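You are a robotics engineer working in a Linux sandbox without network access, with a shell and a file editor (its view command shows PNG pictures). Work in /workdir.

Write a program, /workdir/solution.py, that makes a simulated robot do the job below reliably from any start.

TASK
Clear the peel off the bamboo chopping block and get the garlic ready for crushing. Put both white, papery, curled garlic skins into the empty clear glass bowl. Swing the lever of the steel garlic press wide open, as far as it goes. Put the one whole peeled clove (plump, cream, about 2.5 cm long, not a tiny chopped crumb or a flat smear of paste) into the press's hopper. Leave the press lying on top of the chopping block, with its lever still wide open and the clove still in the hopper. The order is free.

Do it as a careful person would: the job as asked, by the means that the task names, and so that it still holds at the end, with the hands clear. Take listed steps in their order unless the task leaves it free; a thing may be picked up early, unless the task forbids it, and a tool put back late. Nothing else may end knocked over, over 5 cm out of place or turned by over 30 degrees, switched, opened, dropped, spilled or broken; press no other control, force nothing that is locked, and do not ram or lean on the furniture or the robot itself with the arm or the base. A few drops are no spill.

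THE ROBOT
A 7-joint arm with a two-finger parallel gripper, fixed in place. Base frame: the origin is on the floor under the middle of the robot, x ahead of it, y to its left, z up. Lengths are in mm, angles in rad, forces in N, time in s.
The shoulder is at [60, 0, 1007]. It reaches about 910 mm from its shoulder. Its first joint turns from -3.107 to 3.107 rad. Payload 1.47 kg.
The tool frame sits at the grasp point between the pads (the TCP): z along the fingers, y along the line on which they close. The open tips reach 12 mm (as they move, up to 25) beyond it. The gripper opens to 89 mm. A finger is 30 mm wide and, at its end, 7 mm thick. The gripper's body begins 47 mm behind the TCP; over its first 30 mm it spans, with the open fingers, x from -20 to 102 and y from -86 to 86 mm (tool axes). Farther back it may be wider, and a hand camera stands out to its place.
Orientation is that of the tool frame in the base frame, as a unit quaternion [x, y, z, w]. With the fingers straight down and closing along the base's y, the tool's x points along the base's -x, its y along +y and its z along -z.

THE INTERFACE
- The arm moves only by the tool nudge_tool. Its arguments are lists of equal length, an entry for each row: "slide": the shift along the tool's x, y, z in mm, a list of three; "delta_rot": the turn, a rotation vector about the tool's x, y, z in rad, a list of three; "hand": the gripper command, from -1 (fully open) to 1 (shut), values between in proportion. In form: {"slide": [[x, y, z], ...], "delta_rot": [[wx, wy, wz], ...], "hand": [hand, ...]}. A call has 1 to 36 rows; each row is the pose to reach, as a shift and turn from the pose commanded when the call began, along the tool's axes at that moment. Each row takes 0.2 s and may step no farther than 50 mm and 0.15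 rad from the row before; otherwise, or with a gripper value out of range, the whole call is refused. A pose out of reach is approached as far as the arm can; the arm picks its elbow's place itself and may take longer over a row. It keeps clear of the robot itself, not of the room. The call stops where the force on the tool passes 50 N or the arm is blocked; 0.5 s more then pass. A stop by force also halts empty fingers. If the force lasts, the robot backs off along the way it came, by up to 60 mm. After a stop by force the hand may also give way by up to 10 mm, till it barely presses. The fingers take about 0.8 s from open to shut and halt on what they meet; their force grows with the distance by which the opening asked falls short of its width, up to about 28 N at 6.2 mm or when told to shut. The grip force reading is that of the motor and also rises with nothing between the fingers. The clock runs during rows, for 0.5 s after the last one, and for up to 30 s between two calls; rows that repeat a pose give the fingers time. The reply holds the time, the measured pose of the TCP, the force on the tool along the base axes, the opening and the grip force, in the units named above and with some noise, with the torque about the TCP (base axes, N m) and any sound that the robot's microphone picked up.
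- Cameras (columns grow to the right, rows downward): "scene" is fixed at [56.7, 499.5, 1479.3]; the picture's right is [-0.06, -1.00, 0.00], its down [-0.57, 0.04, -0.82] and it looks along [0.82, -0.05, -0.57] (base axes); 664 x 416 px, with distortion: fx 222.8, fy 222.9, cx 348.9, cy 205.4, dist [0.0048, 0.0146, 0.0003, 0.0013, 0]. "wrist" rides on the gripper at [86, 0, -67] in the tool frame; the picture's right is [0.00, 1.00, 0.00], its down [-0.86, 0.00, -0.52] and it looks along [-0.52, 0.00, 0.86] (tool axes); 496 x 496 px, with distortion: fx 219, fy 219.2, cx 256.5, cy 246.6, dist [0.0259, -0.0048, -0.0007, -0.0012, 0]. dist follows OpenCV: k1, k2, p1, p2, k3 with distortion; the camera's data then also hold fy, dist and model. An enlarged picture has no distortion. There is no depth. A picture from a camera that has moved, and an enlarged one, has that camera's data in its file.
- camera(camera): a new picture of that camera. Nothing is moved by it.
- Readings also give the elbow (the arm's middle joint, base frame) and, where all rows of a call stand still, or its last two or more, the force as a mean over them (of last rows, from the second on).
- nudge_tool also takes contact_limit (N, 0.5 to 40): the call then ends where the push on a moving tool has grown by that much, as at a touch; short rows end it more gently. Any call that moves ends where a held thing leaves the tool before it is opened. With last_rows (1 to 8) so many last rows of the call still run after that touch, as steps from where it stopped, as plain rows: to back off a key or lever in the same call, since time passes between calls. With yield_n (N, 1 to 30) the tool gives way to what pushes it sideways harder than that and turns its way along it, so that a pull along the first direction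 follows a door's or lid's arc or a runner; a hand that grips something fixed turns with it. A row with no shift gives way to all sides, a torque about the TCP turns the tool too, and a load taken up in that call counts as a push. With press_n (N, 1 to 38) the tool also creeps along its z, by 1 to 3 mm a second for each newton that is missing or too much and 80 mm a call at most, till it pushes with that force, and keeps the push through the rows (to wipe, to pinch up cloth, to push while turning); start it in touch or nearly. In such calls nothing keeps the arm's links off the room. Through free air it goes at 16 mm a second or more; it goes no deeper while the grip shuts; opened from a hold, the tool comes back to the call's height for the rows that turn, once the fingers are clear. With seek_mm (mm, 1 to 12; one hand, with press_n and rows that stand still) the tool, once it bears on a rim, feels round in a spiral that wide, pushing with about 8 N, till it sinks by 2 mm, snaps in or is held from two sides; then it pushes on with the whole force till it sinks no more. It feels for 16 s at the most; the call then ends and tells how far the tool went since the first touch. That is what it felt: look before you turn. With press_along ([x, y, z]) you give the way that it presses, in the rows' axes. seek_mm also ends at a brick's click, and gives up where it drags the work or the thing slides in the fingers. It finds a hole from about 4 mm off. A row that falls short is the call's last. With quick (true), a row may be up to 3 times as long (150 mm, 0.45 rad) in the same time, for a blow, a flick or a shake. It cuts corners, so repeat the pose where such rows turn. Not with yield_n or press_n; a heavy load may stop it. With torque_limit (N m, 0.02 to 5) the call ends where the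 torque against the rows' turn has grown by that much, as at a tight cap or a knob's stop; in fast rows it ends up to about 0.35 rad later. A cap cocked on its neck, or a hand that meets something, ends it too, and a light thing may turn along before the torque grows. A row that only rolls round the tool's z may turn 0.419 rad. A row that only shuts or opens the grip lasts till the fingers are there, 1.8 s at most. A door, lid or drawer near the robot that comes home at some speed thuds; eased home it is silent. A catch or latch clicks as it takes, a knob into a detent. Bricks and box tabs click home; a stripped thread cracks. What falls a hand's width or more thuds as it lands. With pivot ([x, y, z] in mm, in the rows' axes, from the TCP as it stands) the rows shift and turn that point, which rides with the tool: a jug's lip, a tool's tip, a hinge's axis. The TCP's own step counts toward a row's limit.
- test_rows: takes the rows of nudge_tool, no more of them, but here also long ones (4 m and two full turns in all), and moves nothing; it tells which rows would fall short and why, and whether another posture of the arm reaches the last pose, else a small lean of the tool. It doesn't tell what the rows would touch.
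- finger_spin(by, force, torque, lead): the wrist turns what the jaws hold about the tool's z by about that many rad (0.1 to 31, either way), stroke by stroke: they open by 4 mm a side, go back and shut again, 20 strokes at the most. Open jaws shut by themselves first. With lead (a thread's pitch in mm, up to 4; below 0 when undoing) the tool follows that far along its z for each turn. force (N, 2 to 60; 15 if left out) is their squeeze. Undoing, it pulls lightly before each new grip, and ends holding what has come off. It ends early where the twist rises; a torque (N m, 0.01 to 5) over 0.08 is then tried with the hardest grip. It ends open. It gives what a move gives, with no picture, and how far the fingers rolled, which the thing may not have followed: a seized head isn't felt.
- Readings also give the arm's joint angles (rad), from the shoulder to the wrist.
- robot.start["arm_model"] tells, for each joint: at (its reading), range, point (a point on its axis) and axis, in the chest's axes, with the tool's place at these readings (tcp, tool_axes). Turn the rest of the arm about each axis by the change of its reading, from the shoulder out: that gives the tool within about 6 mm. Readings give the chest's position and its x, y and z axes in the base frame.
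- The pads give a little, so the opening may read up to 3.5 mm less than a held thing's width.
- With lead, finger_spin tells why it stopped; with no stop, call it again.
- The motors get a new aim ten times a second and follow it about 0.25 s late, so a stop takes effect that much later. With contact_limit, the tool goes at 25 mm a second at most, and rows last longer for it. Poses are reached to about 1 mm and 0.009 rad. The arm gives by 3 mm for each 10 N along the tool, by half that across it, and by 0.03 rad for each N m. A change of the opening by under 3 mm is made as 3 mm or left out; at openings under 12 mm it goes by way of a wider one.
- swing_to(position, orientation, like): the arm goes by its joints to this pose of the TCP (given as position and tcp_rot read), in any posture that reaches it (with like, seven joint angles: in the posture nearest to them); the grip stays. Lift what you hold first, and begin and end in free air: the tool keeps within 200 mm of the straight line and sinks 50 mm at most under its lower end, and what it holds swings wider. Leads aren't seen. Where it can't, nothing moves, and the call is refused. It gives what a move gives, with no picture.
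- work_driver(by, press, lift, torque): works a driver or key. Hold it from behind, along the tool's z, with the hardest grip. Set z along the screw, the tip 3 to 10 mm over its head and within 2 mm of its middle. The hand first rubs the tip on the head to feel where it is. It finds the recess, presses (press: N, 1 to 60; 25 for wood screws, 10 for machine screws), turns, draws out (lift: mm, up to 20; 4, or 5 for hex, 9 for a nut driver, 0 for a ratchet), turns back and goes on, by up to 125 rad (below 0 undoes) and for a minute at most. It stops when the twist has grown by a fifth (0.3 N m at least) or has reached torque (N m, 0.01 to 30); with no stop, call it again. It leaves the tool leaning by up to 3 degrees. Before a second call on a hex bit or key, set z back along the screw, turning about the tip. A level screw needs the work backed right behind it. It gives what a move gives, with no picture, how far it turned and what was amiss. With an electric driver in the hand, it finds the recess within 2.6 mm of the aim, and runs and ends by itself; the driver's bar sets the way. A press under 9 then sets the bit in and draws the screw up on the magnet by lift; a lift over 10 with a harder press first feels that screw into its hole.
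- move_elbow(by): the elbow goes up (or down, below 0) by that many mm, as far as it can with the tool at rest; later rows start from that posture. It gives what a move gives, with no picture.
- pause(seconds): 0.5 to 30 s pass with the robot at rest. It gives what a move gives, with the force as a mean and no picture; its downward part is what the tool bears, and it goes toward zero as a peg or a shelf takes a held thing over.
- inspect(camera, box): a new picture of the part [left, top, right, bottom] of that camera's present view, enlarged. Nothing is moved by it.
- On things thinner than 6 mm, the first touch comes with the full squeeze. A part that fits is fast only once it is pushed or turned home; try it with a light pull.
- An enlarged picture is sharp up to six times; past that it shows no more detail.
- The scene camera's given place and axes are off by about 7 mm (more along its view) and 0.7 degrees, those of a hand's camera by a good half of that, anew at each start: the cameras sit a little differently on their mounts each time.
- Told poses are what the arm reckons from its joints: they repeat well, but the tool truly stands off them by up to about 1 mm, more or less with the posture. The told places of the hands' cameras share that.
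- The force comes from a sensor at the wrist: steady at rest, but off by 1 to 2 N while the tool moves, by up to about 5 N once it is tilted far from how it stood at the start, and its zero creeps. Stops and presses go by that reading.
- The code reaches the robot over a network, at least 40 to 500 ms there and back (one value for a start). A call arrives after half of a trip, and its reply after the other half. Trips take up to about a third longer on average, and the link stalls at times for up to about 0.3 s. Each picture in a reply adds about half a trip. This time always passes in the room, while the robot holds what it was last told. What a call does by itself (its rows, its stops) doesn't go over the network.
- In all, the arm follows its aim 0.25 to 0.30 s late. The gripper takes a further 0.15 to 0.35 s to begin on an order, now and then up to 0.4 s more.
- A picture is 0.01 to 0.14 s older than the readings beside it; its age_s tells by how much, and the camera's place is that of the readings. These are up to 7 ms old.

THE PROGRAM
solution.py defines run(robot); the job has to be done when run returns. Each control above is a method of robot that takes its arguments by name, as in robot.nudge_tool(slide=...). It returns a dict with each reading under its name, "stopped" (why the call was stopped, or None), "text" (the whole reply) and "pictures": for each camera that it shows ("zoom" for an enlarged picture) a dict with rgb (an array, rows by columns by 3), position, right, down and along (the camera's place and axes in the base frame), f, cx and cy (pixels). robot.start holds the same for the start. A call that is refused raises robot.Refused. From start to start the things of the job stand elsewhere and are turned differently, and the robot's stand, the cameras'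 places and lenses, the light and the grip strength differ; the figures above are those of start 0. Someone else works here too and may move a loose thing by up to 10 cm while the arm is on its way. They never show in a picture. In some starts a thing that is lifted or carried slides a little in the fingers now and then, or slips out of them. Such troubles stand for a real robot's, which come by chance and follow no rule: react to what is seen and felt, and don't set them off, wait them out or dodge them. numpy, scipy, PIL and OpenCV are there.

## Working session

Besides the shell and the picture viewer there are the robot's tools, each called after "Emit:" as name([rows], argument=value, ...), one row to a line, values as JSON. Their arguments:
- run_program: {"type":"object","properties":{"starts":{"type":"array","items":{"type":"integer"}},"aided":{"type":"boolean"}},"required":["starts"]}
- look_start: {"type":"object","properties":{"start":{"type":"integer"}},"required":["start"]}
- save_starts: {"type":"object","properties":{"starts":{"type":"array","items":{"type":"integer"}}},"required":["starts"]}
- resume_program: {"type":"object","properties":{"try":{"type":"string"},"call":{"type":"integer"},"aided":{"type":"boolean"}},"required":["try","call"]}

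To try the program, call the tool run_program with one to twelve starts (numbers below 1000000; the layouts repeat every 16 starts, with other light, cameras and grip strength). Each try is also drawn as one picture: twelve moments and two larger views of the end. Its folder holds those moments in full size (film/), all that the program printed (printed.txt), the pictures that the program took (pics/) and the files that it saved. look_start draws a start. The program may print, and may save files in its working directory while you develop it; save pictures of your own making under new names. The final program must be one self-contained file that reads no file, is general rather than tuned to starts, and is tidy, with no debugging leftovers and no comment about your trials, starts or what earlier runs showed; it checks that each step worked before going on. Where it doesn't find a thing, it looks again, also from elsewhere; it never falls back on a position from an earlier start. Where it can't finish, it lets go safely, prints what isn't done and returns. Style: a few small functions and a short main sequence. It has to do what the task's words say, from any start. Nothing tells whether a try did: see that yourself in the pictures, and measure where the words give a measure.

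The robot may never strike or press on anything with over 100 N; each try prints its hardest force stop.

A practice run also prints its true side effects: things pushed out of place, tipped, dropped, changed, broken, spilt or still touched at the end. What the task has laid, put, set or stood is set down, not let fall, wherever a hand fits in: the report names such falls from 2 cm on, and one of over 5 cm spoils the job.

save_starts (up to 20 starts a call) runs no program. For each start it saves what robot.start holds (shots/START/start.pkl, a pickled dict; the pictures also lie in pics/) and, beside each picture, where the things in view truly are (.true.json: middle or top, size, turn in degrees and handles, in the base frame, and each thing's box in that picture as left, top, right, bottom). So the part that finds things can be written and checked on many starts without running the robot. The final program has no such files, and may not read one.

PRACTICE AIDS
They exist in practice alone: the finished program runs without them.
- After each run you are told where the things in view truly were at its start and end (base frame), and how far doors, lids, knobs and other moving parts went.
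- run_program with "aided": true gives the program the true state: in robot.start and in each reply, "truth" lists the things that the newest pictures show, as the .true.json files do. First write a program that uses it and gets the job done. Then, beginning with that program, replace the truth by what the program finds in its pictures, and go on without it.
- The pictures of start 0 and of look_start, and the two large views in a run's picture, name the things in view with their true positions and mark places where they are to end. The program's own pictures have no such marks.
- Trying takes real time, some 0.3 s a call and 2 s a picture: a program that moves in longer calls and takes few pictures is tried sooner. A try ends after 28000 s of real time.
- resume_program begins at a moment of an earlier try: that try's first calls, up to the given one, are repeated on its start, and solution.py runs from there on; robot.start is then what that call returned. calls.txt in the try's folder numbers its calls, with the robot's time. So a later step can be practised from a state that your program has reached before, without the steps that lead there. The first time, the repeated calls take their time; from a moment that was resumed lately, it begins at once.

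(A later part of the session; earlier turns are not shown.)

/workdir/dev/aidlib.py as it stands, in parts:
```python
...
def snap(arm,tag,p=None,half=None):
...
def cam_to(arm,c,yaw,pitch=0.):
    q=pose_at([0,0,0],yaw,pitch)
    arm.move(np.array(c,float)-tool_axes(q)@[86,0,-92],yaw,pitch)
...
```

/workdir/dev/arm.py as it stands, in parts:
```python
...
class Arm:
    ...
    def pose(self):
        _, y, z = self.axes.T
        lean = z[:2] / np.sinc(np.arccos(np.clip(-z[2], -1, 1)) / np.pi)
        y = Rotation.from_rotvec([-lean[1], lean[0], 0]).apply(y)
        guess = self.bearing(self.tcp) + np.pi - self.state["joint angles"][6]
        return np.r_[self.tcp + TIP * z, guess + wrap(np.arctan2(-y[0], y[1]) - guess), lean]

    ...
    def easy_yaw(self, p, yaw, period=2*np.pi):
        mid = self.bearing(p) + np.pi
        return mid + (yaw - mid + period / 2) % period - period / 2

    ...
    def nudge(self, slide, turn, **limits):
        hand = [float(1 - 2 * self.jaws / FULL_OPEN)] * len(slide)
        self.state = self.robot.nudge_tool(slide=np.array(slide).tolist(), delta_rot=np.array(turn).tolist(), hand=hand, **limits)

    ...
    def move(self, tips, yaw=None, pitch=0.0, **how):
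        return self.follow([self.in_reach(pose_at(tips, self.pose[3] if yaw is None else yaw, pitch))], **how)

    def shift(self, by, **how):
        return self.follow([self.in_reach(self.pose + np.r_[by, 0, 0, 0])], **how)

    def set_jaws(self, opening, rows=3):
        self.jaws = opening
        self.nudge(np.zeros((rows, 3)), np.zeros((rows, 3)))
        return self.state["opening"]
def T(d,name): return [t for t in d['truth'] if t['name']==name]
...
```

```bash
cd /workdir && ls -la . dev && cat dev/arm.py
```

```text
.:
total 48
drwxr-xr-x  8 agent agent  4096 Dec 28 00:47 .
drwxr-xr-x 22 root  root   4096 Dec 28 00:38 ..
drwxr-xr-x  2 agent agent  4096 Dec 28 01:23 dev
drwxr-xr-x  2 agent agent  4096 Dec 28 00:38 pics
drwxr-xr-x 18 agent agent  4096 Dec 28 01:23 runs
drwxr-xr-x 18 agent agent  4096 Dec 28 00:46 shots
-rw-r--r--  1 agent agent 13325 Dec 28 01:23 solution.py
drwxr-xr-x  3 agent agent  4096 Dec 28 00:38 start0
drwxr-xr-x  2 agent agent  4096 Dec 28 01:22 tmp

dev:
total 64
drwxr-xr-x 2 agent agent 4096 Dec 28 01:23 .
drwxr-xr-x 8 agent agent 4096 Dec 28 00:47 ..
-rw-r--r-- 1 agent agent 8265 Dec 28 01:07 aided.py
-rw-r--r-- 1 agent agent 3417 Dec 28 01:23 aidlib.py
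-rw-r--r-- 1 agent agent 3982 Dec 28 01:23 arm.py
-rw-r--r-- 1 agent agent 2449 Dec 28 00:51 base0.py
-rw-r--r-- 1 agent agent 5671 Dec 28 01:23 job1.py
-rw-r--r-- 1 agent agent  319 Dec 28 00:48 mont.py
-rw-r--r-- 1 agent agent  474 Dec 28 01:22 off.py
-rw-r--r-- 1 agent agent  527 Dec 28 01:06 shots.py
-rw-r--r-- 1 agent agent  255 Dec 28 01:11 tail.py
-rw-r--r-- 1 agent agent 4770 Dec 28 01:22 view.py
import numpy as np, cv2, pickle, time
from scipy.spatial.transform import Rotation

UP = np.array([0.0, 0.0, 1.0])
FULL_OPEN = 89.0
TIP = 25.0
WRIST_BACK, WRIST_SIDE, ARM_REACH = 272.0, 76.0, 644.0

def heading(a):
    return np.stack([np.cos(a), np.sin(a), np.zeros_like(a)], -1)

def wrap(a):
    return (a + np.pi) % (2 * np.pi) - np.pi

def pose_at(tips, yaw, pitch=0.0):
    return np.r_[tips, yaw, pitch * heading(yaw)[:2]]

def tool_axes(pose):
    lean = Rotation.from_rotvec([pose[5], -pose[4], 0])
    return (lean * Rotation.from_euler("ZY", [pose[3], np.pi])).as_matrix()

class Arm:
    def __init__(self, robot):
        self.robot, self.state, self.jaws = robot, robot.start, FULL_OPEN
        self.shoulder = np.array(robot.start["chest position"]) + robot.start["arm_model"]["point"][0]

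    @property
    def tcp(self):
        return np.array(self.state["position"], float)

    @property
    def axes(self):
        return Rotation.from_quat(self.state["tcp_rot"]).as_matrix()

    @property
    def pose(self):
        _, y, z = self.axes.T
        lean = z[:2] / np.sinc(np.arccos(np.clip(-z[2], -1, 1)) / np.pi)
        y = Rotation.from_rotvec([-lean[1], lean[0], 0]).apply(y)
        guess = self.bearing(self.tcp) + np.pi - self.state["joint angles"][6]
        return np.r_[self.tcp + TIP * z, guess + wrap(np.arctan2(-y[0], y[1]) - guess), lean]

    def bearing(self, p):
        return np.arctan2(p[..., 1] - self.shoulder[1], p[..., 0] - self.shoulder[0])

    def easy_yaw(self, p, yaw, period=2*np.pi):
        mid = self.bearing(p) + np.pi
        return mid + (yaw - mid + period / 2) % period - period / 2

    def stretch(self, tips, along):
        wrist = tips - WRIST_BACK * along - self.shoulder
        axial = np.sum(wrist * along, -1)
        return np.hypot(axial, np.sqrt(np.sum(wrist ** 2, -1) - axial ** 2) - WRIST_SIDE)

    def in_reach(self, pose):
        pose = pose.copy()
        for _ in range(40):
            if self.stretch(pose[:3], tool_axes(pose)[:, 2]) <= ARM_REACH:
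                break
            pose[4:] += 0.02 * heading(self.bearing(pose))[:2]
        return pose

    def nudge(self, slide, turn, **limits):
        hand = [float(1 - 2 * self.jaws / FULL_OPEN)] * len(slide)
        self.state = self.robot.nudge_tool(slide=np.array(slide).tolist(), delta_rot=np.array(turn).tolist(), hand=hand, **limits)

    def follow(self, poses, step=40.0, turn=0.13, **limits):
        path = [self.pose]
        for q in poses:
            d = q - path[-1]
            n = int(np.ceil(max(np.linalg.norm(d[:3]) / step, (abs(d[3]) + np.hypot(*d[4:])) / turn, 1)))
            path += list(np.linspace(path[-1], q, n + 1)[1:])
        for k in range(1, len(path), 36):
            rows, tcp, axes = path[k:k + 36], self.tcp, self.axes
            self.nudge([(q[:3] - TIP * tool_axes(q)[:, 2] - tcp) @ axes for q in rows],
                       [Rotation.from_matrix(axes.T @ tool_axes(q)).as_rotvec() for q in rows], **limits)
            miss = self.pose - rows[-1]
            if self.state["stopped"] or np.linalg.norm(miss[:3]) > 5 or np.linalg.norm(miss[3:]) > 0.03:
                print('   STOP',str(self.state['stopped'])[11:48],miss[:3].round(1))
                return False
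        return True

    def move(self, tips, yaw=None, pitch=0.0, **how):
        return self.follow([self.in_reach(pose_at(tips, self.pose[3] if yaw is None else yaw, pitch))], **how)

    def shift(self, by, **how):
        return self.follow([self.in_reach(self.pose + np.r_[by, 0, 0, 0])], **how)

    def set_jaws(self, opening, rows=3):
        self.jaws = opening
        self.nudge(np.zeros((rows, 3)), np.zeros((rows, 3)))
        return self.state["opening"]
def T(d,name): return [t for t in d['truth'] if t['name']==name]
def show(a,tag=''):
    l=a.state; print(tag,l['time_s'],a.pose[:3].round(1),np.degrees(a.pose[3:]).round(1),'F',l['ft_force'],'o',l['opening'],l['gripper_force'],'q',np.round(l['joint angles'],1))
```

```bash
cd /workdir && cat dev/view.py dev/aidlib.py dev/job1.py dev/tail.py dev/off.py dev/shots.py dev/mont.py
```

```text
from scipy.optimize import least_squares, minimize
from scipy import ndimage

class View:
    """One picture of the hand's camera, with the place it was taken from."""

    def __init__(self, picture, tcp, axes, opening, mount=np.zeros(6)):
        self.rgb, self.tcp, self.axes, self.opening = picture["rgb"], tcp, axes, opening
        self.focal = np.array([picture["f"], picture.get("fy", picture["f"])])
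        self.middle = np.array([picture["cx"], picture["cy"]])
        self.dist = np.array(picture.get("dist", np.zeros(5)), float)
        self.told = picture["position"], np.stack([picture[k] for k in ("right", "down", "along")], 1)
        self.remount(mount)
        self.free = self.not_hand()

    def remount(self, mount):
        position, frame = self.told
        self.position = position + frame @ mount[:3]
        self.frame = frame @ Rotation.from_rotvec(mount[3:]).as_matrix()

    def project(self, points):
        local = (points - self.position) @ self.frame
        flat = np.clip(local[..., :2] / np.maximum(local[..., 2:], 1.0), -2.5, 2.5)
        x, y = flat[..., 0], flat[..., 1]
        k1, k2, p1, p2, _ = self.dist
        r2 = x * x + y * y
        radial = 1 + k1 * r2 + k2 * r2 * r2
        bent = np.stack([x * radial + 2 * p1 * x * y + p2 * (r2 + 2 * x * x),
                         y * radial + 2 * p2 * x * y + p1 * (r2 + 2 * y * y)], -1)
        return bent * self.focal + self.middle

    def sights(self, pixels):
        """Unit rays through pixels, in the camera's axes."""
        lens = np.array([[self.focal[0], 0, self.middle[0]], [0, self.focal[1], self.middle[1]], [0, 0, 1]])
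        flat = cv2.undistortPoints(np.reshape(pixels, (-1, 1, 2)).astype(float), lens, self.dist)[:, 0]
        rays = np.c_[flat, np.ones(len(flat))]
        return rays / np.linalg.norm(rays, axis=1, keepdims=True)

    def not_hand(self):
        free = np.ones(self.rgb.shape[:2], np.uint8)
        gap = self.opening / 2
        tip = 14 + np.sqrt(55 ** 2 - (gap - 9) ** 2) - 42
        parts = [((-22, 24), (-95, 95), (-60, -42))]
        for side in (-1, 1):
            parts += [((-18, 18), side * np.array([gap - 2, gap + 10]), (-30, tip)),
                      ((-18, 18), side * np.array([gap - 2, gap + 22]), (-45, tip - 18)),
                      ((-18, 20), side * np.array([gap - 12, gap + 44]), (-55, tip - 45))]
        for part in parts:
            corners = np.stack(np.meshgrid(*part), -1).reshape(-1, 3) @ self.axes.T + self.tcp
            cv2.fillConvexPoly(free, cv2.convexHull(self.project(corners).astype(np.int32)), 0)
        return free

    def sample(self, image, points):
        pixels = self.project(points).astype(np.float32)
        return cv2.remap(image, pixels[..., 0], pixels[..., 1], cv2.INTER_LINEAR)


def matched_sights(views):
    sift = cv2.SIFT_create(1500, contrastThreshold=0.008)
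    found = [sift.detectAndCompute(cv2.cvtColor(v.rgb, cv2.COLOR_RGB2GRAY), v.free) for v in views]
    pairs = []
    for i in range(len(views)):
        for j in range(i):
            best = cv2.BFMatcher().knnMatch(found[i][1], found[j][1], k=2)
            good = [a for a, b in best if a.distance < 0.8 * b.distance]
            if good:
                pairs.append((views[i], views[i].sights([found[i][0][m.queryIdx].pt for m in good]),
                              views[j], views[j].sights([found[j][0][m.trainIdx].pt for m in good])))
    return pairs


def cross_sights(pairs):
    """Where each pair of rays comes closest, and the angle by which they miss."""
    points, misses = [], []
    for first, a, second, b in pairs:
        a, b, base = a @ first.frame.T, b @ second.frame.T, second.position - first.position
        normal = np.cross(a, b)
        square = np.sum(normal ** 2, 1) + 1e-9
        far_a = np.sum(np.cross(base, b) * normal, 1) / square
        far_b = np.sum(np.cross(base, a) * normal, 1) / square
        points.append((first.position + far_a[:, None] * a + second.position + far_b[:, None] * b) / 2)
        misses.append(normal @ base / np.sqrt(square) / np.hypot(far_a, far_b))
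    return np.concatenate(points), np.concatenate(misses)


def calibrate(views):
    pairs = matched_sights(views)
    scale = np.array([3, 3, 3, 0.006, 0.006, 0.006])

    def misses(x, keep):
        for view in views:
            view.remount(x * scale)
        return np.r_[cross_sights(pairs)[1][keep] / 0.0015, x]

    x = np.zeros(6)
    for gate in (0.03, 0.008, 0.004):
        points, miss = cross_sights(pairs)
        keep = (np.abs(miss) < gate) & (np.abs(points[:, 2] - np.median(points[:, 2])) < 120)
        x = least_squares(misses, x, args=(keep,), loss="cauchy", f_scale=gate / 0.004).x
        misses(x, keep)
    return x * scale, cross_sights(pairs)[0][keep]
TRUTH={}
SHOTS=[]; HELD=set()
def snap(arm,tag,p=None,half=None):
    robot=arm.robot
    if p is None:
        r=robot.camera(camera='wrist'); pic=r['pictures']['wrist']
    else:
        c=robot.start['pictures']['wrist']
        R0=Rotation.from_quat(robot.start['tcp_rot']).as_matrix(); M=arm.axes@R0.T
        d=np.array(p)-(arm.tcp+M@(c['position']-robot.start['position'])); z=d@M@c['along']
        x=c['cx']+c['f']*(d@M@c['right'])/z; y=c['cy']+c['f']*(d@M@c['down'])/z; h=min(247,max(42,half*c['f']/z))
        x=np.clip(x,h,496-h); y=np.clip(y,h,496-h)
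        r=robot.inspect(camera='wrist',box=[int(x-h),int(y-h),int(x+h),int(y+h)]); pic=r['pictures']['zoom']
    SHOTS.append(dict(tag=tag,pic=pic,truth=r['truth'],state={k:v for k,v in arm.state.items() if k not in('truth','pictures')}))
    for n in ('glass scraps bowl','garlic press','peeled garlic clove'):
        if n in TRUTH and T(r,n) and n not in HELD and np.linalg.norm(np.array(TRUTH[n][0]['centre'])-T(r,n)[0]['centre'])>6: print('MOVED',n,tag,arm.state['time_s'],TRUTH[n][0]['centre'],T(r,n)[0]['centre'],T(r,n)[0]['tilt'])
    for n in set(t['name'] for t in r['truth']):
        if n in ('garlic skin','crumb of garlic','garlic paste'):
            if len(T(r,n))>=len(TRUTH.get(n,[])): TRUTH[n]=T(r,n)
        else: TRUTH[n]=T(r,n)
    return r
def cam_to(arm,c,yaw,pitch=0.):
    q=pose_at([0,0,0],yaw,pitch)
    arm.move(np.array(c,float)-tool_axes(q)@[86,0,-92],yaw,pitch)
def over(arm,p,h,side=0):
    p=np.array(p,float); yaw=arm.bearing(p)+np.pi+side
    cam_to(arm,p+[0,0,h],yaw,-0.54)
def st(arm,tag='st'):
    r=snap(arm,tag)
    for t in T(r,'garlic press'): print('  press',t['centre'],t['yaw'],t['tilt'],t['foot_top_z'],end='')
    for t in T(r,'garlic press lever'): print('  lever',t['now'],t['pivot'],end='')
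    for t in T(r,'peeled garlic clove'): print('  clove',t['centre'],t['yaw'],t['tilt'],end='')
    print(); return r
RG=125; T0=np.radians(67)
def swing(piv,psi,n=28,end=141):
    out=[]
    for a in np.radians(np.linspace(0,end,n+1)):
        q=pose_at([0,0,0],psi,a-T0)
        q[:3]=piv+(heading(psi)*np.cos(a+0.035)+UP*np.sin(a+0.035))*RG
        out.append(q)
    return out
def segdist(P,A,B):
    t=np.clip(np.sum((P-A)*(B-A),-1)/np.sum((B-A)**2,-1),0,1)
    return np.linalg.norm(A+t[...,None]*(B-A)-P,axis=-1)
def plan(arm,blk,clove,debris,bowl):
    X,Y,A=[v.ravel() for v in np.meshgrid(np.arange(-140,141,10),np.arange(-190,191,10),np.radians(np.arange(0,360,5)))]
    P=np.c_[blk[0]+X,blk[1]+Y,0*X]; U=heading(A); E=P+183*U; z0=lambda p:np.r_[p[:2],0]
    m=[]
    for Q in (P,E): m+=[175-np.abs(Q[:,0]-blk[0])-40,225-np.abs(Q[:,1]-blk[1])-40]
    for d,r in debris: m.append(segdist(z0(d),P,E)-r-22)
    m.append(segdist(z0(clove),P,E)-55); m.append(segdist(z0(clove),P,P-140*U)-110)
    m.append(segdist(z0(bowl),P-200*U,P+300*U)-70-40)
    piv=P+[0,0,blk[2]+36]
    for a in (0,np.radians(141)):
        along=U*np.sin(a-T0)-UP*np.cos(a-T0)
        m.append(ARM_REACH-8-arm.stretch(piv+(U*np.cos(a)+UP*np.sin(a))*RG,along))
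    rel=np.abs(wrap(A-arm.bearing(P)))
    m.append((np.radians(45)-np.abs(rel-np.pi/2))*150)
    m=np.array(m); sc=-np.sum(np.exp(-m/12),0); k=np.argmax(sc)
    print('plan',(piv[k]-blk).round(),np.degrees(A[k]).round(),'rel',np.degrees(rel[k]).round(),m[:4,k].min().round(),m[4:-6,k].min(initial=99).round(),m[-6:,k].round())
    return piv[k],arm.easy_yaw(P[k],A[k])
def near(r,name,c): return min(T(r,name),key=lambda x:np.linalg.norm(x['centre']-c))
def pick(arm,t,want=None):
    c=np.array(t['centre']); name=t['name']; arm.jaws=89
    over(arm,c,220 if want is None else 300); t=near(snap(arm,'top '+name,c,70),name,c)
    for k in range(3):
        c=np.array(t['centre']); ys=[arm.easy_yaw(c,np.radians(t['yaw'])+k*np.pi) for k in (0,1)]
        yaw=arm.easy_yaw(c,ys[0],np.pi) if want is None else min(ys,key=lambda y:abs(y-want))
        g=np.r_[c[:2],t['foot_top_z'][0]]; arm.jaws=32
        if want is not None and k==0: arm.move(g+[0,0,180],yaw)
        arm.move(g+[0,0,45],yaw); t=near(snap(arm,'hover '+name,c,60),name,c)
        if np.linalg.norm(t['centre']-c)<3: break
        print('MOVED',name,arm.state['time_s'],c,t['centre'])
    arm.shift([0,0,-22],step=15); arm.shift([0,0,-28],step=3,contact_limit=2)
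    if want is not None: arm.shift([0,0,1.5])
    HELD.add(name)
    o=arm.set_jaws(8); F=arm.state['ft_force']; q=arm.pose
    arm.shift([0,0,15],step=10); r=snap(arm,'held '+name,arm.pose[:3],40); print('grip',t['size'],q[:3].round(),np.degrees(q[4:]).round(),o,F,arm.state['opening'],near(r,name,c)['centre'])
    return arm.state['opening']>9.5
def job(arm):
    for c,yaw,pit in [([430,-220,1330],np.pi,-0.54),([430,220,1330],np.pi,-0.54),([500,30,1280],np.pi/2,0),([500,-30,1280],1.5*np.pi,0)]:
        cam_to(arm,c,yaw,pit); snap(arm,'survey')
    blk=np.array(TRUTH['chopping block top'][0]['top']); b=arm.bearing(blk); mid=blk-heading(b)*60
    for rel,pit,back in [(1.5*np.pi,0,90),(np.pi,-0.54,0),(np.pi,0,90),(0.5*np.pi,0,90)]:
        cam_to(arm,mid+[0,0,230]-heading(b+rel)*back,b+rel,pit); snap(arm,'calib'); snap(arm,'calibzoom',mid,150)
    cam_to(arm,blk+[-60,0,330],np.pi,-0.54); snap(arm,'block',blk,250)
    debris=[(np.array(t['centre']),max(t['size'][:2])/2 if 'size' in t else 18) for t in TRUTH['crumb of garlic']+TRUTH['garlic paste']]
    B=lambda:np.array(TRUTH['glass scraps bowl'][0]['centre'])
    for t in list(TRUTH['garlic skin']):
      for trial in range(3):
        if not pick(arm,t): t=near(snap(arm,'lost'),t['name'],np.array(t['centre'])); print('MISSED',t['centre']); arm.shift([0,0,60]); continue
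        arm.shift([0,0,17]); ok=True
        for k in range(3):
            b=np.r_[B()[:2],955]; ok=ok and arm.move(b,arm.easy_yaw(b,arm.pose[3],np.pi),step=25); r=snap(arm,'overbowl')
            if np.linalg.norm(B()[:2]-b[:2])<5: break
        if not ok: t=near(r,t['name'],arm.pose[:3]); print('LOST',arm.pose[:3].round(),t['centre'],t['tilt']); arm.shift([0,0,60]); continue
        b[2]=888; arm.move(b+[0,0,15],step=15); arm.move(b-[0,0,4],step=3,contact_limit=2); print('bowl z',arm.pose[2].round(1),arm.state['opening'])
        arm.shift([0,0,1]); arm.set_jaws(34); arm.move(b+[0,0,120]); break
    arm.jaws=89
    over(arm,B(),260); r=snap(arm,'bowl',B(),130); print([(t['centre']-B()).tolist() for t in T(r,'garlic skin')])
    c=np.array(TRUTH['garlic press'][0]['centre'])
    over(arm,c,260); snap(arm,'press',c,130)
    cam_to(arm,c+[0,0,230]-heading(arm.bearing(c)+np.pi)*110,arm.bearing(c)+np.pi); snap(arm,'press',c,130)
    piv,psi=plan(arm,blk,np.array(TRUTH['peeled garlic clove'][0]['centre']),debris,B())
    for k in range(3):
        pr=TRUTH['garlic press'][0]; psi0=np.radians(pr['yaw']); c=np.array(pr['centre'])
        g=c-heading(psi0)*57; g[2]=880+6; yaw=arm.easy_yaw(g,psi0,np.pi); arm.jaws=50
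        arm.move(g+[0,0,70],yaw); snap(arm,'hover press')
        if np.linalg.norm(TRUTH['garlic press'][0]['centre']-c)<4: break
    HELD.add('garlic press')
    arm.move(g,step=10,contact_limit=6); arm.set_jaws(0); show(arm,'press')
    arm.move(g+[0,0,75],step=15); snap(arm,'held press')
    q=piv+heading(psi)*31+[0,0,-30]; y2=arm.easy_yaw(q,yaw+psi-psi0)
    ok=arm.move(q+[0,0,32],y2,step=20,turn=0.08); st(arm,'held press')
    if not ok: show(arm,'LOST'); arm.jaws=89; arm.shift([0,0,100]); over(arm,TRUTH['garlic press'][0]['centre'],260); st(arm,'lost press'); return
    arm.move(q-[0,0,4],step=5,contact_limit=4); arm.set_jaws(55)
    arm.move(q+[0,0,130]); r=st(arm,'placed'); HELD.discard('garlic press')
    piv=np.array(TRUTH['garlic press lever'][0]['pivot']); psi=arm.easy_yaw(piv,np.radians(TRUTH['garlic press'][0]['yaw']))
    arc=swing(piv,psi); arm.jaws=45
    arm.follow([arc[0]+[0,0,100,0,0,0]]); arm.follow([arc[0]+[0,0,35,0,0,0]]); snap(arm,'prelever')
    arm.follow([arc[0]],step=8,contact_limit=5); arm.set_jaws(0)
    arm.follow(arc[1:5]); snap(arm,'swing'); arm.follow(arc[5:]); show(arm,'swung')
    arm.set_jaws(45); arm.shift(-arm.axes[:,2]*75); arm.shift([0,0,110])
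    hop=piv+heading(psi)*25; y3=arm.easy_yaw(hop,psi+np.pi)
    arm.move(hop+[0,0,200],y3); arm.jaws=89
    cam_to(arm,hop+[0,0,200]+heading(psi)*110,y3); r=snap(arm,'open',hop+heading(psi)*20,100); st(arm,'openfull')
    hop=np.array(TRUTH['garlic press hopper'][0]['top']); psi=np.radians(TRUTH['garlic press'][0]['yaw'])
    arm.shift([0,0,80]); t=TRUTH['peeled garlic clove'][0]; c=np.array(t['centre'])
    arm.move(c+[0,0,200],arm.bearing(c)+np.pi)
    if not pick(arm,t,y3): print('MISSED clove'); return
    ok=arm.move(np.r_[arm.pose[:2],923+36],y3,step=15)
    ok=ok and arm.move(np.r_[hop[:2],923+38]+heading(psi)*30,y3,step=15); snap(arm,'nearhop',hop+[0,0,25],50)
    if not ok: st(arm,'LOST clove'); return
    arm.move(np.r_[hop[:2],923+38],step=10,contact_limit=3); snap(arm,'overhop',hop+[0,0,25],50)
    arm.move(np.r_[hop[:2],923+15],step=3,contact_limit=2)
    arm.shift([0,0,1.5]); arm.set_jaws(30)
    arm.shift(heading(psi)*15+[0,0,40]); arm.jaws=89; arm.shift([0,0,80]); snap(arm,'end',hop,60); st(arm); print(hop)
def run(robot):
    import contextlib,traceback
    arm=Arm(robot)
    with open('log.txt','w') as f, contextlib.redirect_stdout(f):
        try: job(arm)
        except Exception: traceback.print_exc(file=f)
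    pickle.dump(SHOTS,open('shots.pkl','wb'))
import sys,glob
for f in ['arm','view']+sys.argv[0:0]: exec(open(f'/workdir/dev/{f}.py').read())
def load(run):
    S=pickle.load(open(run+'/shots.pkl','rb'))
    for s in S:
        st=s['state']; s['v']=View(s['pic'],np.array(st['position']),Rotation.from_quat(st['tcp_rot']).as_matrix(),st['opening'])
    return S
def hit(v,px,z):
    d=v.sights([px])[0]@v.frame.T; return v.position+d*(z-v.position[2])/d[2]
np.set_printoptions(precision=2,suppress=True,linewidth=170)
import sys,pickle,cv2,numpy as np
S=pickle.load(open(sys.argv[1]+'/shots.pkl','rb')); keys=sys.argv[3:]; cols=int(sys.argv[2])
ims=[]
for i,s in enumerate(S):
    if any(k in s['tag'] or k==str(i) for k in keys):
        im=cv2.resize(s['pic']['rgb'][...,::-1],(400,400),interpolation=cv2.INTER_AREA); cv2.putText(im,f"{i} {s['tag']}",(5,15),0,0.5,(0,255,255)); ims.append(im)
while len(ims)%cols: ims.append(np.zeros_like(ims[0]))
cv2.imwrite('tmp/m.png',np.vstack([np.hstack(ims[i:i+cols]) for i in range(0,len(ims),cols)]))
import sys
from PIL import Image
out,cols=sys.argv[1],int(sys.argv[2]); fs=sys.argv[3:]
ims=[Image.open(f).convert('RGB') for f in fs]
w=max(i.width for i in ims);h=max(i.height for i in ims)
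W=Image.new('RGB',(w*cols,h*((len(ims)+cols-1)//cols)))
for k,i in enumerate(ims): W.paste(i,(k%cols*w,k//cols*h))
W.save(out)
```

```bash
cd /workdir && ls runs runs/011_start0 && for s in 0 2 3 5 6 9; do echo == $s; grep -E "grip|MISSED|LOST|STOP" runs/011_start$s/log.txt | head -30; done
```

```text
runs:
002_start4
003_start4
004_start4
005_start4
006_start8
007_start8
008_start1
008_start8
009_start11
010_start11
011_start0
011_start2
011_start3
011_start5
011_start6
011_start9

runs/011_start0:
calls.txt
film
film.png
log.txt
pics
printed.txt
shots.pkl
solution.py
== 0
   STOP row 9: the force on the tool changed  [ 0.  -0.3  9.6]
   STOP row 2: the force on the tool passed i [ -0.7   0.1 -13.5]
grip [35.0, 21.0, 13.0] [739. 218. 934.] [7. 2.] 6.9 [-0.6, -0.3, 5.3] 6.9 [738.0, 214.0, 929.0]
MISSED [738.0, 214.0, 929.0]
   STOP row 10: the force on the tool changed [ 0.5 -1.1  7.9]
   STOP  [-1.7  1.8 -7.6]
grip [35.0, 21.0, 13.0] [740. 212. 933.] [7. 2.] 8.8 [0.7, -1.8, 7.4] 8.0 [738.0, 213.0, 929.0]
MISSED [738.0, 213.0, 929.0]
   STOP row 10: the force on the tool changed [0.5 0.2 7.7]
grip [35.0, 21.0, 13.0] [738. 213. 929.] [7. 2.] 8.4 [0.5, -0.9, 3.6] 8.0 [728.0, 203.0, 929.0]
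MISSED [728.0, 203.0, 929.0]
   STOP row 10: the force on the tool changed [-0.1  0.2  5.5]
grip [37.0, 17.0, 16.0] [574. 295. 924.] [-0.  0.] 15.5 [-0.3, -0.9, 1.6] 15.5 [574.0, 295.0, 947.0]
   STOP row 7: the force on the tool changed  [ 0.2 -0.3  1.6]
   STOP row 8: the force on the tool changed  [-0.1  0.2  3.9]
   STOP row 10: the force on the tool changed [ 0.2 -0.7  5.7]
grip [25.0, 17.0, 14.0] [617. 273. 924.] [0. 0.] 16.8 [-0.7, -0.3, 0.2] 16.8 [617.0, 275.0, 946.0]
   STOP row 5: the force on the tool changed  [ 0.1  0.1 15.1]
== 2
   STOP row 10: the force on the tool changed [0.5 0.4 5.4]
   STOP row 1: the force on the tool passed i [ -0.9  -0.3 -14.1]
grip [35.0, 21.0, 13.0] [629.  50. 933.] [ 0. -0.] 8.5 [0.9, 0.2, 6.0] 7.8 [626.0, 45.0, 929.0]
MISSED [626.0, 45.0, 929.0]
   STOP row 10: the force on the tool changed [0.5 0.4 5.2]
   STOP row 2: the held thing left the tool;  [-3.   0.4 -8.4]
grip [35.0, 21.0, 13.0] [629.  45. 931.] [ 1. -0.] 11.8 [0.0, -0.2, 9.9] 6.3 [625.0, 45.0, 929.0]
MISSED [625.0, 45.0, 929.0]
   STOP row 10: the force on the tool changed [0.2 0.5 5.5]
grip [35.0, 21.0, 13.0] [624.  46. 925.] [-0. -0.] 18.5 [-0.9, 0.4, 2.7] 18.5 [623.0, 44.0, 947.0]
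   STOP row 7: the force on the tool changed  [ 0.6 -0.2  2.5]
   STOP row 10: the force on the tool changed [0.4 0.5 5.5]
grip [37.0, 17.0, 16.0] [613. 132. 924.] [-0. -0.] 13.7 [-0.3, -0.1, 2.1] 14.1 [613.0, 131.0, 946.0]
   STOP row 5: the force on the tool changed  [ 1.   0.2 12.9]
   STOP row 8: the force on the tool changed  [0.9 0.2 4.6]
   STOP row 10: the force on the tool changed [-0.1 -0.2  5.6]
grip [25.0, 17.0, 14.0] [468. 224. 925.] [-0.  0.] 16.6 [-0.1, 0.1, 0.5] 16.6 [467.0, 224.0, 946.0]
   STOP row 5: the force on the tool changed  [-0.  -0.7 15.3]
== 3
   STOP row 10: the force on the tool changed [-0.3 -0.2  3.2]
   STOP row 2: the held thing left the tool;  [-0.7  1.2 -5. ]
grip [35.0, 21.0, 13.0] [675. 279. 927.] [1. 0.] 15.6 [-0.2, -1.1, 5.6] 6.9 [676.0, 280.0, 929.0]
MISSED [676.0, 280.0, 929.0]
   STOP row 10: the force on the tool changed [-0.  -0.5  4.4]
   STOP row 2: the held thing left the tool;  [-0.2 -0.1 -1.8]
grip [35.0, 21.0, 13.0] [677. 280. 926.] [2. 0.] 18.0 [0.1, 0.6, 0.4] 6.9 [674.0, 282.0, 929.0]
MISSED [674.0, 282.0, 929.0]
   STOP row 10: the force on the tool changed [-0.1 -0.1  3.8]
   STOP  [-1.8  1.  -6. ]
grip [35.0, 21.0, 13.0] [675. 282. 928.] [0. 0.] 13.5 [-1.3, -2.7, 6.9] 12.9 [676.0, 284.0, 938.0]
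   STOP row 6: the force on the tool changed  [ 0.5 -0.5  7.6]
   STOP row 10: the force on the tool changed [0.6 0.2 5.4]
grip [37.0, 17.0, 16.0] [560. 233. 923.] [0. 0.] 15.6 [0.3, -1.0, 1.6] 15.6 [559.0, 233.0, 946.0]
   STOP row 5: the force on the tool changed  [ 0.4  0.2 12.8]
   STOP row 7: the force on the tool changed  [-0.  -0.4  3.9]
   STOP row 10: the force on the tool changed [0.4 0.3 5. ]
grip [25.0, 17.0, 14.0] [518. 224. 925.] [0. 0.] 16.8 [0.3, -0.2, 0.0] 16.8 [519.0, 224.0, 945.0]
   STOP row 5: the force on the tool changed  [ 0.7  0.5 15.3]
== 5
   STOP row 10: the force on the tool changed [-0.5  0.7  3.7]
grip [35.0, 21.0, 13.0] [645. 270. 926.] [-0.  0.] 17.6 [0.4, 0.5, 5.7] 17.6 [642.0, 272.0, 944.0]
   STOP row 7: the force on the tool changed  [ 0.4 -0.8  4.2]
   STOP row 10: the force on the tool changed [0.2 0.4 4.5]
grip [37.0, 17.0, 16.0] [446. 177. 923.] [0. 0.] 15.6 [-0.2, -0.8, 1.4] 15.6 [446.0, 177.0, 945.0]
   STOP row 3: the force on the tool changed  [ 0.   0.1 18.2]
   STOP row 8: the force on the tool changed  [ 0.1 -0.8  3.3]
   STOP  [-0.9 -4.   0.2]
   STOP row 10: the force on the tool changed [0.4 0.2 4.1]
grip [25.0, 17.0, 14.0] [568. 323. 923.] [-0. -0.] 16.8 [0.1, -0.4, 0.1] 16.8 [568.0, 324.0, 945.0]
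   STOP row 5: the force on the tool changed  [ 0.5  0.4 14.1]
== 6
   STOP row 10: the force on the tool changed [0.1 0.2 4.7]
   STOP row 2: the held thing left the tool;  [-3.3  1.2 -6.7]
grip [35.0, 21.0, 13.0] [539.  62. 930.] [ 1. -0.] 14.0 [1.2, -1.6, 9.6] 5.6 [536.0, 65.0, 929.0]
MISSED [536.0, 65.0, 929.0]
   STOP row 10: the force on the tool changed [-0.1  0.1  5.4]
   STOP row 2: the held thing left the tool;  [-4.  -0.4 -9.3]
grip [35.0, 21.0, 13.0] [539.  66. 932.] [1. 0.] 10.8 [1.3, -1.2, 11.2] 6.4 [534.0, 67.0, 929.0]
MISSED [534.0, 67.0, 929.0]
   STOP row 10: the force on the tool changed [0.3 0.3 5.6]
grip [35.0, 21.0, 13.0] [534.  67. 924.] [ 0. -0.] 20.4 [0.3, -0.2, 0.9] 20.4 [534.0, 67.0, 944.0]
   STOP row 7: the force on the tool changed  [ 0.  -0.3  1.6]
   STOP row 10: the force on the tool changed [ 0.4 -0.5  4.4]
grip [37.0, 17.0, 16.0] [665. -19. 924.] [0. 0.] 15.5 [0.3, -0.7, 1.0] 15.5 [664.0, -18.0, 946.0]
   STOP row 4: the force on the tool changed  [ 1.   0.1 13.9]
   STOP row 6: the held thing left the tool;  [-0.1 -0.1  0.3]
   STOP row 10: the force on the tool changed [0.3 0.  5. ]
grip [25.0, 17.0, 14.0] [516. 174. 925.] [-0.  0.] 16.8 [0.2, -0.2, 0.0] 16.8 [516.0, 174.0, 945.0]
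== 9
   STOP row 10: the force on the tool changed [ 0.6 -0.2  5.4]
grip [35.0, 21.0, 13.0] [464. -27. 934.] [ 1. -0.] 6.8 [0.8, -0.3, 5.4] 7.9 [462.0, -28.0, 929.0]
MISSED [462.0, -28.0, 929.0]
   STOP row 10: the force on the tool changed [-0.  -0.2  5. ]
grip [35.0, 21.0, 13.0] [462. -29. 923.] [0. 0.] 20.0 [-0.5, 0.2, 1.0] 20.0 [461.0, -29.0, 944.0]
   STOP row 7: the force on the tool changed  [-0.1  0.2  4.5]
   STOP row 10: the force on the tool changed [0.1 0.2 4.8]
grip [37.0, 17.0, 16.0] [627. 242. 923.] [-0. -0.] 15.2 [0.0, -1.2, 2.1] 15.2 [627.0, 242.0, 946.0]
   STOP row 5: the force on the tool changed  [ 0.6 -0.1 11.7]
   STOP row 8: the force on the tool changed  [ 0.2 -0.5  3.9]
   STOP row 10: the force on the tool changed [0.2 0.4 4.5]
grip [25.0, 17.0, 14.0] [516. 174. 924.] [0. 0.] 16.7 [0.4, -0.7, -0.1] 16.7 [517.0, 174.0, 946.0]
   STOP row 5: the force on the tool changed  [ 0.6  0.2 15.2]
```

View /workdir/start0/pics/000_scene.png

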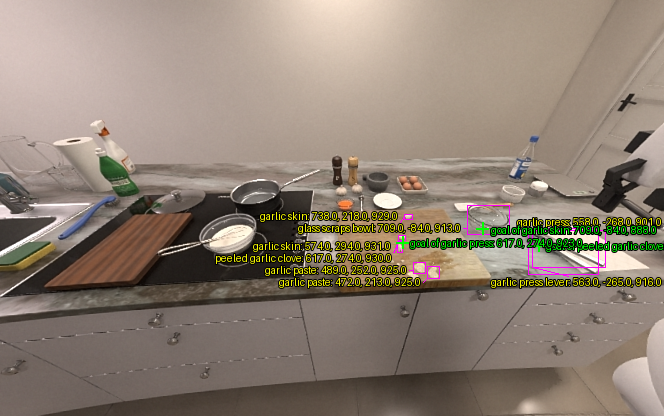

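```bash
cd /workdir && cat > dev/exp1.py <<'EOF'
def near(r,name,c): return min(T(r,name),key=lambda x:np.linalg.norm(x['centre']-c))
def job(arm):
    rng=np.random.default_rng(1)
    for c,yaw,pit in [([430,220,1330],np.pi,-0.54)]:
        cam_to(arm,c,yaw,pit); r=snap(arm,'survey')
    t=max(T(r,'garlic skin'),key=lambda t:t['size'][1]); home=np.array(t['centre'])
    for rep in range(3):
      for push,close in [(0,0),(2,0),(4,0),(2,8),(4,8),(2,16),(4,16),(-1,16)]:
        c=np.array(t['centre']); yaw=arm.easy_yaw(c,np.radians(t['yaw']),np.pi); g=np.r_[c[:2],923]
        arm.jaws=32; arm.move(g+[0,0,45],yaw); arm.move(g+[0,0,10],yaw,step=15)
        arm.move(g-[0,0,4],yaw,step=2,contact_limit=2); z0=arm.pose[2]; F0=arm.state['ft_force'][2]
        if push>0: arm.shift([0,0,-push])
        z1=arm.pose[2]; F1=arm.state['ft_force'][2]
        if push<0:
            arm.jaws=close; arm.nudge(np.zeros((6,3)),np.zeros((6,3)),press_n=10); o=arm.state['opening']
        else: o=arm.set_jaws(close)
        z2=arm.pose[2]; F2=arm.state['ft_force'][2]; gf=arm.state['gripper_force']
        arm.move(g+[0,0,25],yaw,step=10); o2=arm.state['opening']
        t=near(snap(arm,'held',arm.pose[:3],40),'garlic skin',c); ok=t['centre'][2]>940
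        print('RES',(push,close),'z',round(z0,1),round(z1,1),round(z2,1),'F',F0,F1,F2,'o',o,o2,gf,'OK' if ok else 'FAIL',np.array(t['centre'])-c,t['tilt'],t['yaw'])
        if ok:
            arm.move(np.r_[home[:2],930],yaw,step=15); arm.move(np.r_[home[:2],919],yaw,step=2,contact_limit=2); arm.set_jaws(32); arm.shift([0,0,40])
            t=near(snap(arm,'down',arm.pose[:3],40),'garlic skin',home)
EOF
sed -i "s/print('   STOP'/print('   STOP'/" dev/arm.py
cat dev/arm.py dev/aidlib.py dev/exp1.py dev/tail.py > solution.py
```

```text
(no output)
```

Emit:
run_program(starts=[2], aided=true)

```text
start 2: the program ran to its end; ended at 305 s after 244 calls; force stops 8, the hardest at 50 N; side effects: garlic skin broken; garlic press lever was not taken as far as it goes; picture: runs/012_start2/film.png
truly, at the start (base frame, mm): garlic skin middle [627.0, 50.0, 929.0], turned -98.0 degrees; glass scraps bowl middle [532.0, -163.0, 913.0], turned 114.0 degrees; garlic skin middle [613.0, 132.0, 931.0], turned -180.0 degrees; garlic press lever middle [351.0, -219.0, 916.0], turned to -0.0 degrees (shut 0.0, open 140.0); peeled garlic clove middle [467.0, 224.0, 930.0], turned -90.0 degrees; garlic press hopper top [325.0, -270.0, 885.0], turned 63.0 degrees; garlic press middle [354.0, -214.0, 901.0], turned 63.0 degrees; chopping block top top [467.0, 224.0, 923.0], turned -90.0 degrees; kitchen paper sheet middle [440.0, -430.0, 880.0], its own corners [[329.0, -326.0, 880.0], [341.0, -545.0, 880.0], [551.0, -534.0, 880.0], [539.0, -315.0, 880.0]], 100% lying open
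truly, at the end (base frame, mm): garlic skin middle [628.0, 49.0, 929.0], turned 40.0 degrees; glass scraps bowl middle [532.0, -163.0, 913.0], turned 114.0 degrees; garlic skin middle [614.0, 132.0, 931.0], turned -180.0 degrees; garlic press lever middle [351.0, -219.0, 916.0], turned to -0.0 degrees (shut 0.0, open 140.0); peeled garlic clove middle [468.0, 224.0, 930.0], turned -90.0 degrees; garlic press hopper top [325.0, -270.0, 885.0], turned 63.0 degrees; garlic press middle [354.0, -214.0, 901.0], turned 63.0 degrees; chopping block top top [468.0, 224.0, 923.0], turned -90.0 degrees; saucer middle [745.0, 215.0, 890.0], turned -90.0 degrees; egg middle [854.0, 42.0, 904.0], turned -100.0 degrees; egg middle [854.0, 95.0, 904.0], turned -102.0 degrees; bamboo chopping block middle [468.0, 224.0, 901.0], turned -90.0 degrees; silicone spatula middle [695.0, -220.0, 886.0], turned 91.0 degrees; egg dish middle [885.0, 60.0, 894.0], turned -90.0 degrees; crumb of garlic middle [352.0, 118.0, 925.0], turned -90.0 degrees; egg middle [920.0, 41.0, 904.0], turned -103.0 degrees
truly, parts that move: garlic press lever turns from 0 (shut) to 140 (open) degrees: -0 at the start, -0 to -0 on the way, -0 at the end
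```

```bash
cd /workdir && grep -vE "STOP.*changed" runs/012_start2/log.txt
```

```text
RES (0, 0) z 923.1 923.1 934.0 F 0.7 0.7 6.0 o 0.0 0.0 22.2 FAIL [6. 2. 0.] 0 -15.0
RES (2, 0) z 923.4 923.4 924.4 F 0.5 2.8 4.7 o 19.2 17.0 28.0 OK [-2. -1. 19.] 16 -17.0
   STOP row 2: the held thing left the tool;  [ -4.7   2.5 -14.3]
RES (4, 0) z 923.1 923.1 934.0 F 0.9 5.8 17.1 o 0.0 0.0 22.0 FAIL [-1.  7.  0.] 1 -17.0
RES (2, 8) z 923.2 923.2 932.6 F 0.9 3.3 5.7 o 8.5 8.1 0.4 FAIL [-1.  0.  0.] 0 -21.0
RES (4, 8) z 923.1 923.0 923.6 F 0.9 5.7 6.7 o 18.5 18.5 23.9 OK [-1.  1. 20.] 0 -21.0
RES (2, 16) z 923.2 923.2 923.7 F 0.6 3.3 3.0 o 18.9 18.9 6.9 OK [-1.  1. 22.] 0 -22.0
RES (4, 16) z 923.6 923.5 923.7 F 0.6 5.8 6.1 o 18.9 18.9 7.4 OK [-3.  1. 20.] 1 -21.0
   STOP  [-0.7 -0.3 -6.9]
RES (-1, 16) z 923.4 923.4 923.9 F 0.7 0.7 9.3 o 18.9 18.9 5.4 OK [-1.  0. 18.] 0 -19.0
   STOP row 2: the held thing left the tool;  [ -2.9   1.2 -11.9]
RES (0, 0) z 923.2 923.2 934.2 F 0.5 0.5 13.5 o 0.0 0.0 21.9 FAIL [-4. -2.  0.] 0 -16.0
RES (2, 0) z 923.1 923.1 923.5 F 0.3 3.3 1.3 o 18.1 17.8 27.4 OK [ 0.  0. 27.] 9 -11.0
RES (4, 0) z 923.2 923.2 923.5 F 0.8 5.9 6.5 o 17.8 17.8 28.3 OK [-1.  1. 20.] 0 -9.0
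RES (2, 8) z 923.3 923.3 923.7 F 0.5 3.2 3.8 o 17.0 13.3 20.0 OK [-1. -2. 17.] 5 1.0
   STOP row 3: the force on the tool passed i [ -0.3   1.8 -15.9]
RES (4, 8) z 923.3 923.2 928.4 F 0.8 5.4 11.5 o 13.3 8.5 13.9 FAIL [1. 1. 0.] 0 24.0
RES (2, 16) z 923.2 923.2 923.6 F 0.7 3.4 3.9 o 17.8 17.8 5.0 OK [-2. -1. 22.] 0 26.0
RES (4, 16) z 923.3 923.3 923.6 F 0.8 6.0 1.2 o 17.8 17.8 3.2 OK [ 0.  0. 26.] 3 35.0
   STOP  [-1.2  0.6 -6.4]
RES (-1, 16) z 923.1 923.1 923.5 F 0.5 0.5 10.4 o 18.1 18.1 6.6 OK [-2.  1. 18.] 1 34.0
RES (0, 0) z 923.1 923.1 923.5 F 0.7 0.7 1.3 o 17.8 17.8 27.7 OK [-1.  1. 25.] 0 34.0
RES (2, 0) z 923.3 923.2 923.6 F 0.7 3.0 4.1 o 17.8 17.8 28.1 OK [-2. -1. 22.] 0 34.0
RES (4, 0) z 923.3 923.1 923.6 F 0.7 6.4 5.1 o 17.8 17.8 28.4 OK [-2.  1. 21.] 1 32.0
   STOP row 2: the force on the tool passed i [  1.7  -0.9 -18.6]
RES (2, 8) z 923.3 923.3 927.8 F 0.7 3.2 5.1 o 14.1 12.9 11.7 FAIL [ 2. -2.  1.] 4 32.0
   STOP row 2: the force on the tool passed i [  2.2   0.1 -17.6]
RES (4, 8) z 923.5 923.4 929.6 F 0.6 5.6 8.0 o 11.8 11.5 9.6 FAIL [ 0. -2. -1.] 1 31.0
RES (2, 16) z 923.2 923.1 923.5 F 0.7 2.9 4.3 o 17.8 17.8 4.3 OK [-4. -1. 22.] 1 31.0
RES (4, 16) z 923.2 923.2 923.6 F 0.6 5.6 6.3 o 17.8 17.8 3.6 OK [-1. -1. 20.] 1 32.0
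RES (-1, 16) z 923.2 923.2 925.2 F 0.7 0.7 1.6 o 16.3 15.9 0.8 FAIL [ 1. -1.  0.] 0 40.0
```

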